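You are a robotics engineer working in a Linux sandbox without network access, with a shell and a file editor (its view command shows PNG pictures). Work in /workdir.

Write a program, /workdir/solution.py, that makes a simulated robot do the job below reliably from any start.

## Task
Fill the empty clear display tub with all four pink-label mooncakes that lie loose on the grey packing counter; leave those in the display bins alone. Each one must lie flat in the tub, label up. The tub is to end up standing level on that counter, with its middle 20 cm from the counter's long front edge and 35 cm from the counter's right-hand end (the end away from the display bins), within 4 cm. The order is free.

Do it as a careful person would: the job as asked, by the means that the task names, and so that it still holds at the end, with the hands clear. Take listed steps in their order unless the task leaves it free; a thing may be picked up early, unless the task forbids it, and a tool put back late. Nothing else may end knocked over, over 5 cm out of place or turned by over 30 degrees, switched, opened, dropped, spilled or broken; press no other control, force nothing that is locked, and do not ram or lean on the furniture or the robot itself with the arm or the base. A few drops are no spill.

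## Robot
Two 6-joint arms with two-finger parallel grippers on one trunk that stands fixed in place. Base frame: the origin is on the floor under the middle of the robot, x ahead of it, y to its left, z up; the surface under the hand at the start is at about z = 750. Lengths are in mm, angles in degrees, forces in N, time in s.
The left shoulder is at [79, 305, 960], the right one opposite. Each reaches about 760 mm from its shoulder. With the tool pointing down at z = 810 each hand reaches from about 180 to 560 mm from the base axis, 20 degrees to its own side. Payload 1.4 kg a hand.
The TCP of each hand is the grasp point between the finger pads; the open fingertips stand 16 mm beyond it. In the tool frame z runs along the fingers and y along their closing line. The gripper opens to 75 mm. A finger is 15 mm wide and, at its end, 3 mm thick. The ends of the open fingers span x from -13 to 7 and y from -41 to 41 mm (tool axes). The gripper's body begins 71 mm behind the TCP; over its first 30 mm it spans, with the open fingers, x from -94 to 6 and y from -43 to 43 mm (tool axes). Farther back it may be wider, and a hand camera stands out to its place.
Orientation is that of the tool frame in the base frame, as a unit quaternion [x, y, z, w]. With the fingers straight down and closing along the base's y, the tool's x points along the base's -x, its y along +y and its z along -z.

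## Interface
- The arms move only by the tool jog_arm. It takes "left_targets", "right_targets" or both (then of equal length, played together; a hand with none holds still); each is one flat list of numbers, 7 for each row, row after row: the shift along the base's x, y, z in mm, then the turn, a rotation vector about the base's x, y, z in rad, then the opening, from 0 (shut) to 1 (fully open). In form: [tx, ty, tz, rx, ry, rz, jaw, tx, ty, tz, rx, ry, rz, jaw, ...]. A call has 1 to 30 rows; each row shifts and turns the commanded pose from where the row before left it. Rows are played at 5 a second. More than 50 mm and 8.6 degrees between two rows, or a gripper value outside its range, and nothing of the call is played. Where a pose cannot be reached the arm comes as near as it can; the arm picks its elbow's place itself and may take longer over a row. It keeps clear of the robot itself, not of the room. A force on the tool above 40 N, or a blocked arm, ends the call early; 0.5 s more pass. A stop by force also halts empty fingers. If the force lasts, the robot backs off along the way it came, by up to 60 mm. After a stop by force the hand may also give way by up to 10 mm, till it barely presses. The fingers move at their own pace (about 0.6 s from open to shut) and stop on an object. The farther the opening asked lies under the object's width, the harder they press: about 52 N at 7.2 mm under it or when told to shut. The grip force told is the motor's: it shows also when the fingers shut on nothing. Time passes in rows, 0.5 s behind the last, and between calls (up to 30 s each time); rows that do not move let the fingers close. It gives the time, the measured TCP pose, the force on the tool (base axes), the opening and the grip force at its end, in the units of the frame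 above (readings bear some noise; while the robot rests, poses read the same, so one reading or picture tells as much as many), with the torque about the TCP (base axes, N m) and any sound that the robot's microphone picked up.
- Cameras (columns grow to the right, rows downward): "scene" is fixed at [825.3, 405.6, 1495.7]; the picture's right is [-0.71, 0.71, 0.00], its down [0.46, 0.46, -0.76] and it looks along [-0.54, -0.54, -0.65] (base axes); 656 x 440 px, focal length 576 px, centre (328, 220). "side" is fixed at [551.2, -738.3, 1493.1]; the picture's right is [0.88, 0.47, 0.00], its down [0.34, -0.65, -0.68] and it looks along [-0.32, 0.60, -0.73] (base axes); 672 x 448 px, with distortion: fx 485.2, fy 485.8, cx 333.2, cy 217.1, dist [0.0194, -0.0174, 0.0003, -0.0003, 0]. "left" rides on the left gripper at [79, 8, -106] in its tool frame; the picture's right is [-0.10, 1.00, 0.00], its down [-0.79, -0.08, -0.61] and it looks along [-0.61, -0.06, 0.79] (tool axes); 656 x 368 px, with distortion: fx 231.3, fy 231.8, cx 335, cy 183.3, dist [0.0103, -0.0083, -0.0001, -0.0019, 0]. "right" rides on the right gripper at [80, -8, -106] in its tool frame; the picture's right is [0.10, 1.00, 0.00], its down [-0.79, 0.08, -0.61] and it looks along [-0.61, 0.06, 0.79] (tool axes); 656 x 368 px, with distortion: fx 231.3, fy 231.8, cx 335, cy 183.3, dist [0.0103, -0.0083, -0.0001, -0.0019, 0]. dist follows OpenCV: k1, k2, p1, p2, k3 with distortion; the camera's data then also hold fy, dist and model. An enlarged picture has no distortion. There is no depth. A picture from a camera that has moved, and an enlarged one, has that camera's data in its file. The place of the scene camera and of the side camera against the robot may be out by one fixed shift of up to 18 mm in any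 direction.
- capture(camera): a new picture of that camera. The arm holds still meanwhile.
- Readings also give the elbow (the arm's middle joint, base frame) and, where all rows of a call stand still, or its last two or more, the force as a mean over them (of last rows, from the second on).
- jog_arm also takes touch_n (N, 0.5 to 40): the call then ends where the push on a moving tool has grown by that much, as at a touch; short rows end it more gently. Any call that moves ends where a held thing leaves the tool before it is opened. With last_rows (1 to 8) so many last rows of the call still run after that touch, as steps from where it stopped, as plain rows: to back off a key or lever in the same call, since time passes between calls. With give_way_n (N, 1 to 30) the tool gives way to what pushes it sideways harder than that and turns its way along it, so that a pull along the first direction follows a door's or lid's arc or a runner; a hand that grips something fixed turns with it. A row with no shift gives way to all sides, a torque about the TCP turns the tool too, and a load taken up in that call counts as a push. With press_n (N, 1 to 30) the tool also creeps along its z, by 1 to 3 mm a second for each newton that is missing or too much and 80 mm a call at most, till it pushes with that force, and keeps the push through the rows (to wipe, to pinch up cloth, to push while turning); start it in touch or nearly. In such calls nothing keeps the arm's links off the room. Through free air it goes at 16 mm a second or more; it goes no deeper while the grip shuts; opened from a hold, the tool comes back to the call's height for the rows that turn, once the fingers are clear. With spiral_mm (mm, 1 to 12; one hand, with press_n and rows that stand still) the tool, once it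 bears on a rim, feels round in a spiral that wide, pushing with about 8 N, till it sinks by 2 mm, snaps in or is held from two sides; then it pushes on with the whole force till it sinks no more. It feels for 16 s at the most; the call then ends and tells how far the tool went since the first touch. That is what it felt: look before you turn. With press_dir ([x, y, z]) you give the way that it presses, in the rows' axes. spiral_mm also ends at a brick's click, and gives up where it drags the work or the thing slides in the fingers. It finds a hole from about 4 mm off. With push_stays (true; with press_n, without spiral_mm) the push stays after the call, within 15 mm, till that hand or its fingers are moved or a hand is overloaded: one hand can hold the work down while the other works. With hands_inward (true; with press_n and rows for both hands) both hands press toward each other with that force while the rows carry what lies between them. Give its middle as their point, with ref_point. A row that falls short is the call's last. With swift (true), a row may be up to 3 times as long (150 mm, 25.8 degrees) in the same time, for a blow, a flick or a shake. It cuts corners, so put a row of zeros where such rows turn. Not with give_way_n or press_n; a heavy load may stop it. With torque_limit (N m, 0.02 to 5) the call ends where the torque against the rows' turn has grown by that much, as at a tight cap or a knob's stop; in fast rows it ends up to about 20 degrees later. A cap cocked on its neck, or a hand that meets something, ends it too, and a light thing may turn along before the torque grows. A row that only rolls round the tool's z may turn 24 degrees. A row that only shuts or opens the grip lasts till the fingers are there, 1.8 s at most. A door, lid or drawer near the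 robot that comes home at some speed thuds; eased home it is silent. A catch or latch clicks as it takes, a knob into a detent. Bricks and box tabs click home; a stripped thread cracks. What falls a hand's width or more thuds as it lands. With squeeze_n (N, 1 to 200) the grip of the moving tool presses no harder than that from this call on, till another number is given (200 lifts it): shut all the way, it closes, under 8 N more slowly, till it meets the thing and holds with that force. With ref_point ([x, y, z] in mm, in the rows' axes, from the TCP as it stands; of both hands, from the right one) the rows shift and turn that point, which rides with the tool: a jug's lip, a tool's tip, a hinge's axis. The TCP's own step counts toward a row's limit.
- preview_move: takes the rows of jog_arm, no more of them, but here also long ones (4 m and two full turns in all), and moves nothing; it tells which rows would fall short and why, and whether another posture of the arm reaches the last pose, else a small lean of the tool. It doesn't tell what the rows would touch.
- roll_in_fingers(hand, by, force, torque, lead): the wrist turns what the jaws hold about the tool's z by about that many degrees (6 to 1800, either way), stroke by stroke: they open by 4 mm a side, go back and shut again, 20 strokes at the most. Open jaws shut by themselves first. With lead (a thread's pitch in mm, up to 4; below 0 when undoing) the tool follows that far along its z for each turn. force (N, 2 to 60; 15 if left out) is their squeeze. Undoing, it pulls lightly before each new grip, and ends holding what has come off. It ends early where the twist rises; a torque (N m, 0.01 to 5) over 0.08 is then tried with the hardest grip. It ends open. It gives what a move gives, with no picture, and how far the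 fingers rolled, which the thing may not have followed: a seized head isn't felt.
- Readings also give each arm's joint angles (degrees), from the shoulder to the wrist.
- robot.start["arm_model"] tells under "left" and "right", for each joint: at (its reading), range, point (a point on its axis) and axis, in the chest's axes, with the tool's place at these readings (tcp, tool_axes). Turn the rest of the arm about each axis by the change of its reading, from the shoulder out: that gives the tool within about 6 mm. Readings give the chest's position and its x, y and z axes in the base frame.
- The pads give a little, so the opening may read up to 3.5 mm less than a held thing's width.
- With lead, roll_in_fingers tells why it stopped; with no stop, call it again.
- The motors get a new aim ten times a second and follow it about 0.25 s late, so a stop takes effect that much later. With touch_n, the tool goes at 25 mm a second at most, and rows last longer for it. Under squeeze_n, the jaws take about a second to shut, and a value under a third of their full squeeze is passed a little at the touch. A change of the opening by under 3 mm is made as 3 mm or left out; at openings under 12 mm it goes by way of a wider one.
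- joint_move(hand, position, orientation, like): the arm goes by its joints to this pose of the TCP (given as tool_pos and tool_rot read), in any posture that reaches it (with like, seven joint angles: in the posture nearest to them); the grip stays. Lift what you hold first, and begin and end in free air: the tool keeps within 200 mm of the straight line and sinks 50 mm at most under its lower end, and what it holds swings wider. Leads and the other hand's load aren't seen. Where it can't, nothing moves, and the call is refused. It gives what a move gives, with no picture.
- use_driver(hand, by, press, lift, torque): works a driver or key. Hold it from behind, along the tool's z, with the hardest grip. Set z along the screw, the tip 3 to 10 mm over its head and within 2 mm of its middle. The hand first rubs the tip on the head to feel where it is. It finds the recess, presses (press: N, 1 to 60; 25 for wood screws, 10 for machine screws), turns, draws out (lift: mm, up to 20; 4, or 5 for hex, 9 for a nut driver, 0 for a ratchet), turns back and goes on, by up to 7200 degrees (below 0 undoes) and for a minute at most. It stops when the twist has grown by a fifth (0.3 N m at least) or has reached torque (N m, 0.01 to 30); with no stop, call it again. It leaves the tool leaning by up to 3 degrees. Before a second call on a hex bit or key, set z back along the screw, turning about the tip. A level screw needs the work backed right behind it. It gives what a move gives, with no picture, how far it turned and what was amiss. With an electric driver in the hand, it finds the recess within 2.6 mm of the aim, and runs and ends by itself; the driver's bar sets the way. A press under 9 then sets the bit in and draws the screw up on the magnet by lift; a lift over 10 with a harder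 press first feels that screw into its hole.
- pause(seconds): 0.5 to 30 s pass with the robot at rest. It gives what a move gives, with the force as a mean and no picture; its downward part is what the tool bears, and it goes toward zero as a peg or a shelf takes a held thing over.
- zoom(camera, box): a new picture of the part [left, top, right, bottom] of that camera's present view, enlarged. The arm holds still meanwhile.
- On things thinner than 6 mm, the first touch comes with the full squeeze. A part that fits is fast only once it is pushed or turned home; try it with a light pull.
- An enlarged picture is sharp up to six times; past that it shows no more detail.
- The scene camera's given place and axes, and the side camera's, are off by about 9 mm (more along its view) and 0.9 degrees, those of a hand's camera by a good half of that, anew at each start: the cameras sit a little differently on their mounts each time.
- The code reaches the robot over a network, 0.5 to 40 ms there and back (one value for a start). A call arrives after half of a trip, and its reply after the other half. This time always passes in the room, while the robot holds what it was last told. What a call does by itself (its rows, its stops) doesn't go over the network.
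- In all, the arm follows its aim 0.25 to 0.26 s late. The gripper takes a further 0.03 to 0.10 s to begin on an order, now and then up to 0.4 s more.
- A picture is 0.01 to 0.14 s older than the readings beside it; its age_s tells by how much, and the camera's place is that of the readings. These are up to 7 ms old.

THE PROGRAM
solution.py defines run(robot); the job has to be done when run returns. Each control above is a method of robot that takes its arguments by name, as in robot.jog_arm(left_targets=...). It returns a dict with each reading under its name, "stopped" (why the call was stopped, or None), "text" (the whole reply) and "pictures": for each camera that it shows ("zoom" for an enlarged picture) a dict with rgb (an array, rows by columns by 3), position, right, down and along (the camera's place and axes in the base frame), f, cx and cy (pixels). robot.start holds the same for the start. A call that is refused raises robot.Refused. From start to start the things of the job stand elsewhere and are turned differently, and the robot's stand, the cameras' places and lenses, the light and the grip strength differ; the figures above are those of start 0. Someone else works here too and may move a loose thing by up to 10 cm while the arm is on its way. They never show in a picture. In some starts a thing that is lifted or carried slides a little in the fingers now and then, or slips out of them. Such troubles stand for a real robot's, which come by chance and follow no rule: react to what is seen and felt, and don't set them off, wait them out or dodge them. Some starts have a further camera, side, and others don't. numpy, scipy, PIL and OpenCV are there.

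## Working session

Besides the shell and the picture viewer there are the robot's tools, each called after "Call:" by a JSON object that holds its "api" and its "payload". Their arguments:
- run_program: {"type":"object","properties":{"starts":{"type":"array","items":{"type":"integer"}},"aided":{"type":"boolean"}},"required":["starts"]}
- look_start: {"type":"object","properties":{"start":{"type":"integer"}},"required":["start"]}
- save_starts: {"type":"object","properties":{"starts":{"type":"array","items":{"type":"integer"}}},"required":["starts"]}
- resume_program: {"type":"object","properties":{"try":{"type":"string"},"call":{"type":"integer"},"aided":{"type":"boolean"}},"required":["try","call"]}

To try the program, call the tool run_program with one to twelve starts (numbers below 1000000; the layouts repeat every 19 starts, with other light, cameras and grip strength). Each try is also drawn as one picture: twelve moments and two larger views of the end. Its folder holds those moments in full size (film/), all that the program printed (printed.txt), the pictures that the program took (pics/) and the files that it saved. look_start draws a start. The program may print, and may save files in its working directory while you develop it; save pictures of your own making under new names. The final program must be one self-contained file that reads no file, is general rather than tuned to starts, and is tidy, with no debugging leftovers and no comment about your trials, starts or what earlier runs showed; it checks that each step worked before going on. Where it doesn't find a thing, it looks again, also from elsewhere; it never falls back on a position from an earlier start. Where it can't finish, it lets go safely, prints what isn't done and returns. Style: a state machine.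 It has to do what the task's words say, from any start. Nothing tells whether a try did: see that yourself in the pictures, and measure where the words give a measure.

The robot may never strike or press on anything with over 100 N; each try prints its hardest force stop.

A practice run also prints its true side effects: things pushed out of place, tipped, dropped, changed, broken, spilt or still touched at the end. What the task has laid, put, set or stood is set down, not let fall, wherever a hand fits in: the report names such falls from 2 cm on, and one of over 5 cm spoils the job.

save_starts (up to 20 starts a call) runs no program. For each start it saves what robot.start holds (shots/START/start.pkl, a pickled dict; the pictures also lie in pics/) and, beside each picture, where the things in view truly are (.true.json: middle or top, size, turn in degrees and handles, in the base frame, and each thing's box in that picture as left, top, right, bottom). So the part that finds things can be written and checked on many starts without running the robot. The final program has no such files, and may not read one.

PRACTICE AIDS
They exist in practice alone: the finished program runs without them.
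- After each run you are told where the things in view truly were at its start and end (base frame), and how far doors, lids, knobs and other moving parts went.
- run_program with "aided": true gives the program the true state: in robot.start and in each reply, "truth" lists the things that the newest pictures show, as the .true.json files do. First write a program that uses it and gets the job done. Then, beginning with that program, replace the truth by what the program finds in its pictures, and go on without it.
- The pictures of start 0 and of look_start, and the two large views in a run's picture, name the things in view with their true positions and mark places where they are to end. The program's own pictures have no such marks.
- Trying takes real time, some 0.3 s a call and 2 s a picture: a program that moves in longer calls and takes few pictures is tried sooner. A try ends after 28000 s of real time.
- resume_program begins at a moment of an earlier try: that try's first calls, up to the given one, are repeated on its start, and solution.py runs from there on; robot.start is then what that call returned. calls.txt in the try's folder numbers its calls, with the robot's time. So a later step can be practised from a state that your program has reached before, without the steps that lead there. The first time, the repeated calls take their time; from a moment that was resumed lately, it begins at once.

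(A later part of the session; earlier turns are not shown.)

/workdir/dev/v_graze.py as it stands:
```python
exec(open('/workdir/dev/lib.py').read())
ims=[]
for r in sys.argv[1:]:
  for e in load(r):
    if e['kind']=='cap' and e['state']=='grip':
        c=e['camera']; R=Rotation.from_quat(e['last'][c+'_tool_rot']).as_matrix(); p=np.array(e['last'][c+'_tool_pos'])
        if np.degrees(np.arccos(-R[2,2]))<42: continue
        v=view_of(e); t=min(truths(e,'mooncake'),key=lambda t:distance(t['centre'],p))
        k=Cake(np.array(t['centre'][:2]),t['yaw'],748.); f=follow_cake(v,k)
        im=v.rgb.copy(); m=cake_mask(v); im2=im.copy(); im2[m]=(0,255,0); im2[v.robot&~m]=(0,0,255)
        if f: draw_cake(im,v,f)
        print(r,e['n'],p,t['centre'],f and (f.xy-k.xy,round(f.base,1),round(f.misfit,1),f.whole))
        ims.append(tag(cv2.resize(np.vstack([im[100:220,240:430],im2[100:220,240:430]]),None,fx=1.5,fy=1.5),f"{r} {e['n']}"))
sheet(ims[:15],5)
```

View /workdir/tmp/a.png

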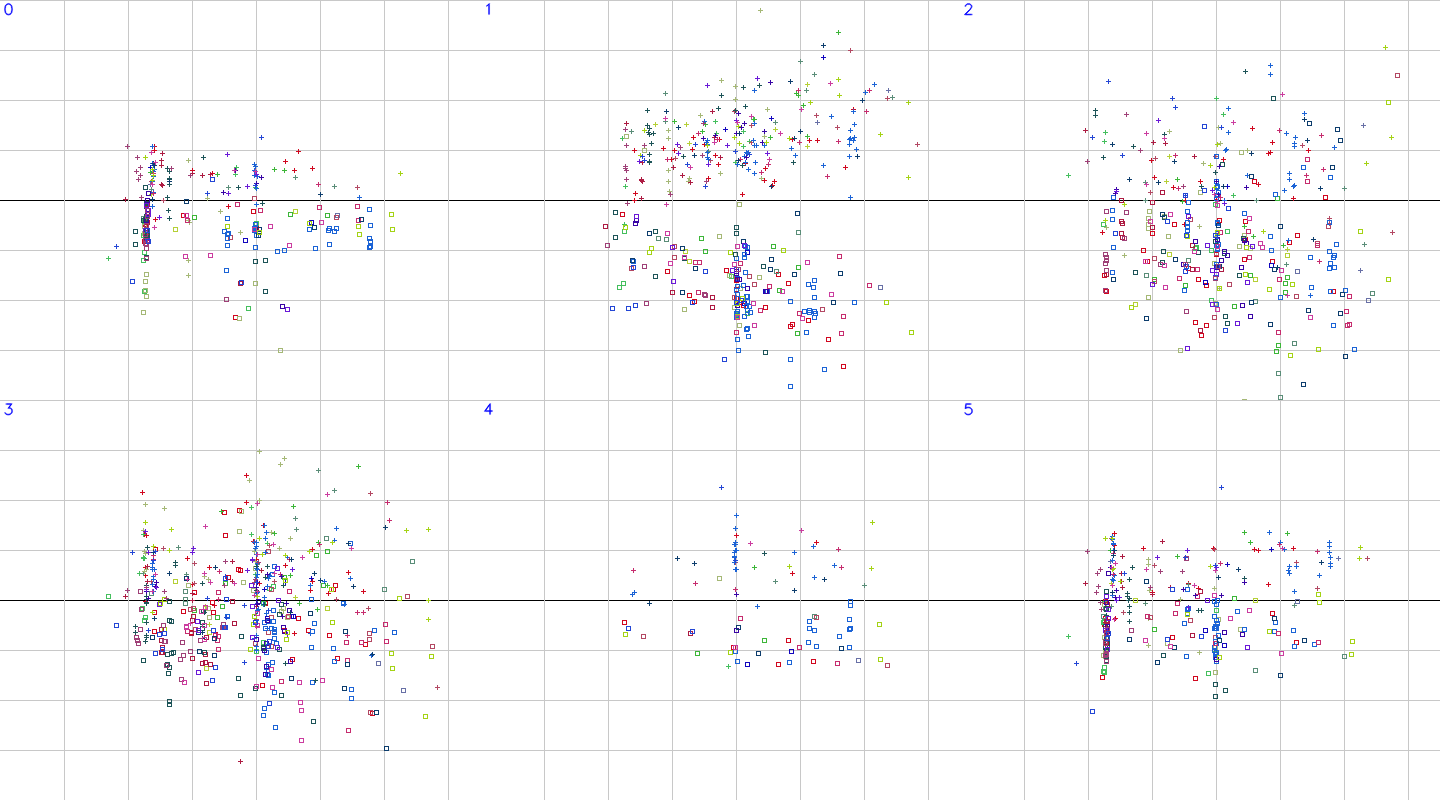

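```bash
cd /workdir && sed -i "s/t\['yaw'\],748/t.get('yaw',heading(R[:,2])),748/" dev/v_graze.py && python3 dev/v_graze.py 11:2 11:9
```

```text
11:2 137 [727.4 138.6 767.3] [736.0, 136.0, 762.0] (array([-2.1,  0.9]), np.float64(734.0), 1.9, True)
11:2 179 [743.2 133.1 799.2] [736.0, 136.0, 762.0] None
11:2 208 [724.6 138.2 773.6] [737.0, 136.0, 762.0] (array([ 5.5, -3.9]), np.float64(747.9), 1.4, True)
11:2 210 [726.6 137.9 775.8] [737.0, 136.0, 762.0] (array([12.2, -7.2]), np.float64(744.5), 1.0, False)
11:2 212 [728.6 137.3 779.5] [737.0, 136.0, 762.0] (array([ 4.5, -4. ]), np.float64(749.7), 1.3, True)
11:9 113 [696.   70.6 773.1] [700.0, 65.0, 762.0] (array([18.6,  1. ]), np.float64(742.4), 1.6, True)
11:9 136 [695.7  74.8 790.6] [700.0, 66.0, 762.0] (array([-2.6,  6.6]), np.float64(750.0), 1.3, False)
11:9 163 [691.6  71.6 777.6] [700.0, 66.0, 762.0] (array([4.1, 2.8]), np.float64(745.0), 0.9, True)
11:9 189 [691.   74.2 769.3] [701.0, 68.0, 763.0] (array([ 19.2, -10.9]), np.float64(741.2), 0.9, False)
11:9 214 [701.   71.1 799. ] [700.0, 67.0, 762.0] (array([5. , 6.5]), np.float64(745.9), 1.0, False)
11:9 243 [689.7  71.5 767.6] [700.0, 67.0, 762.0] (array([4.9, 3.3]), np.float64(744.1), 1.1, True)
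11:9 245 [699.1  70.1 766.1] [700.0, 67.0, 762.0] (array([-0.6,  7.5]), np.float64(749.8), 0.7, True)
11:9 247 [691.3  72.7 761.6] [700.0, 67.0, 762.0] (array([6.2, 5.1]), np.float64(745.4), 0.6, False)
```

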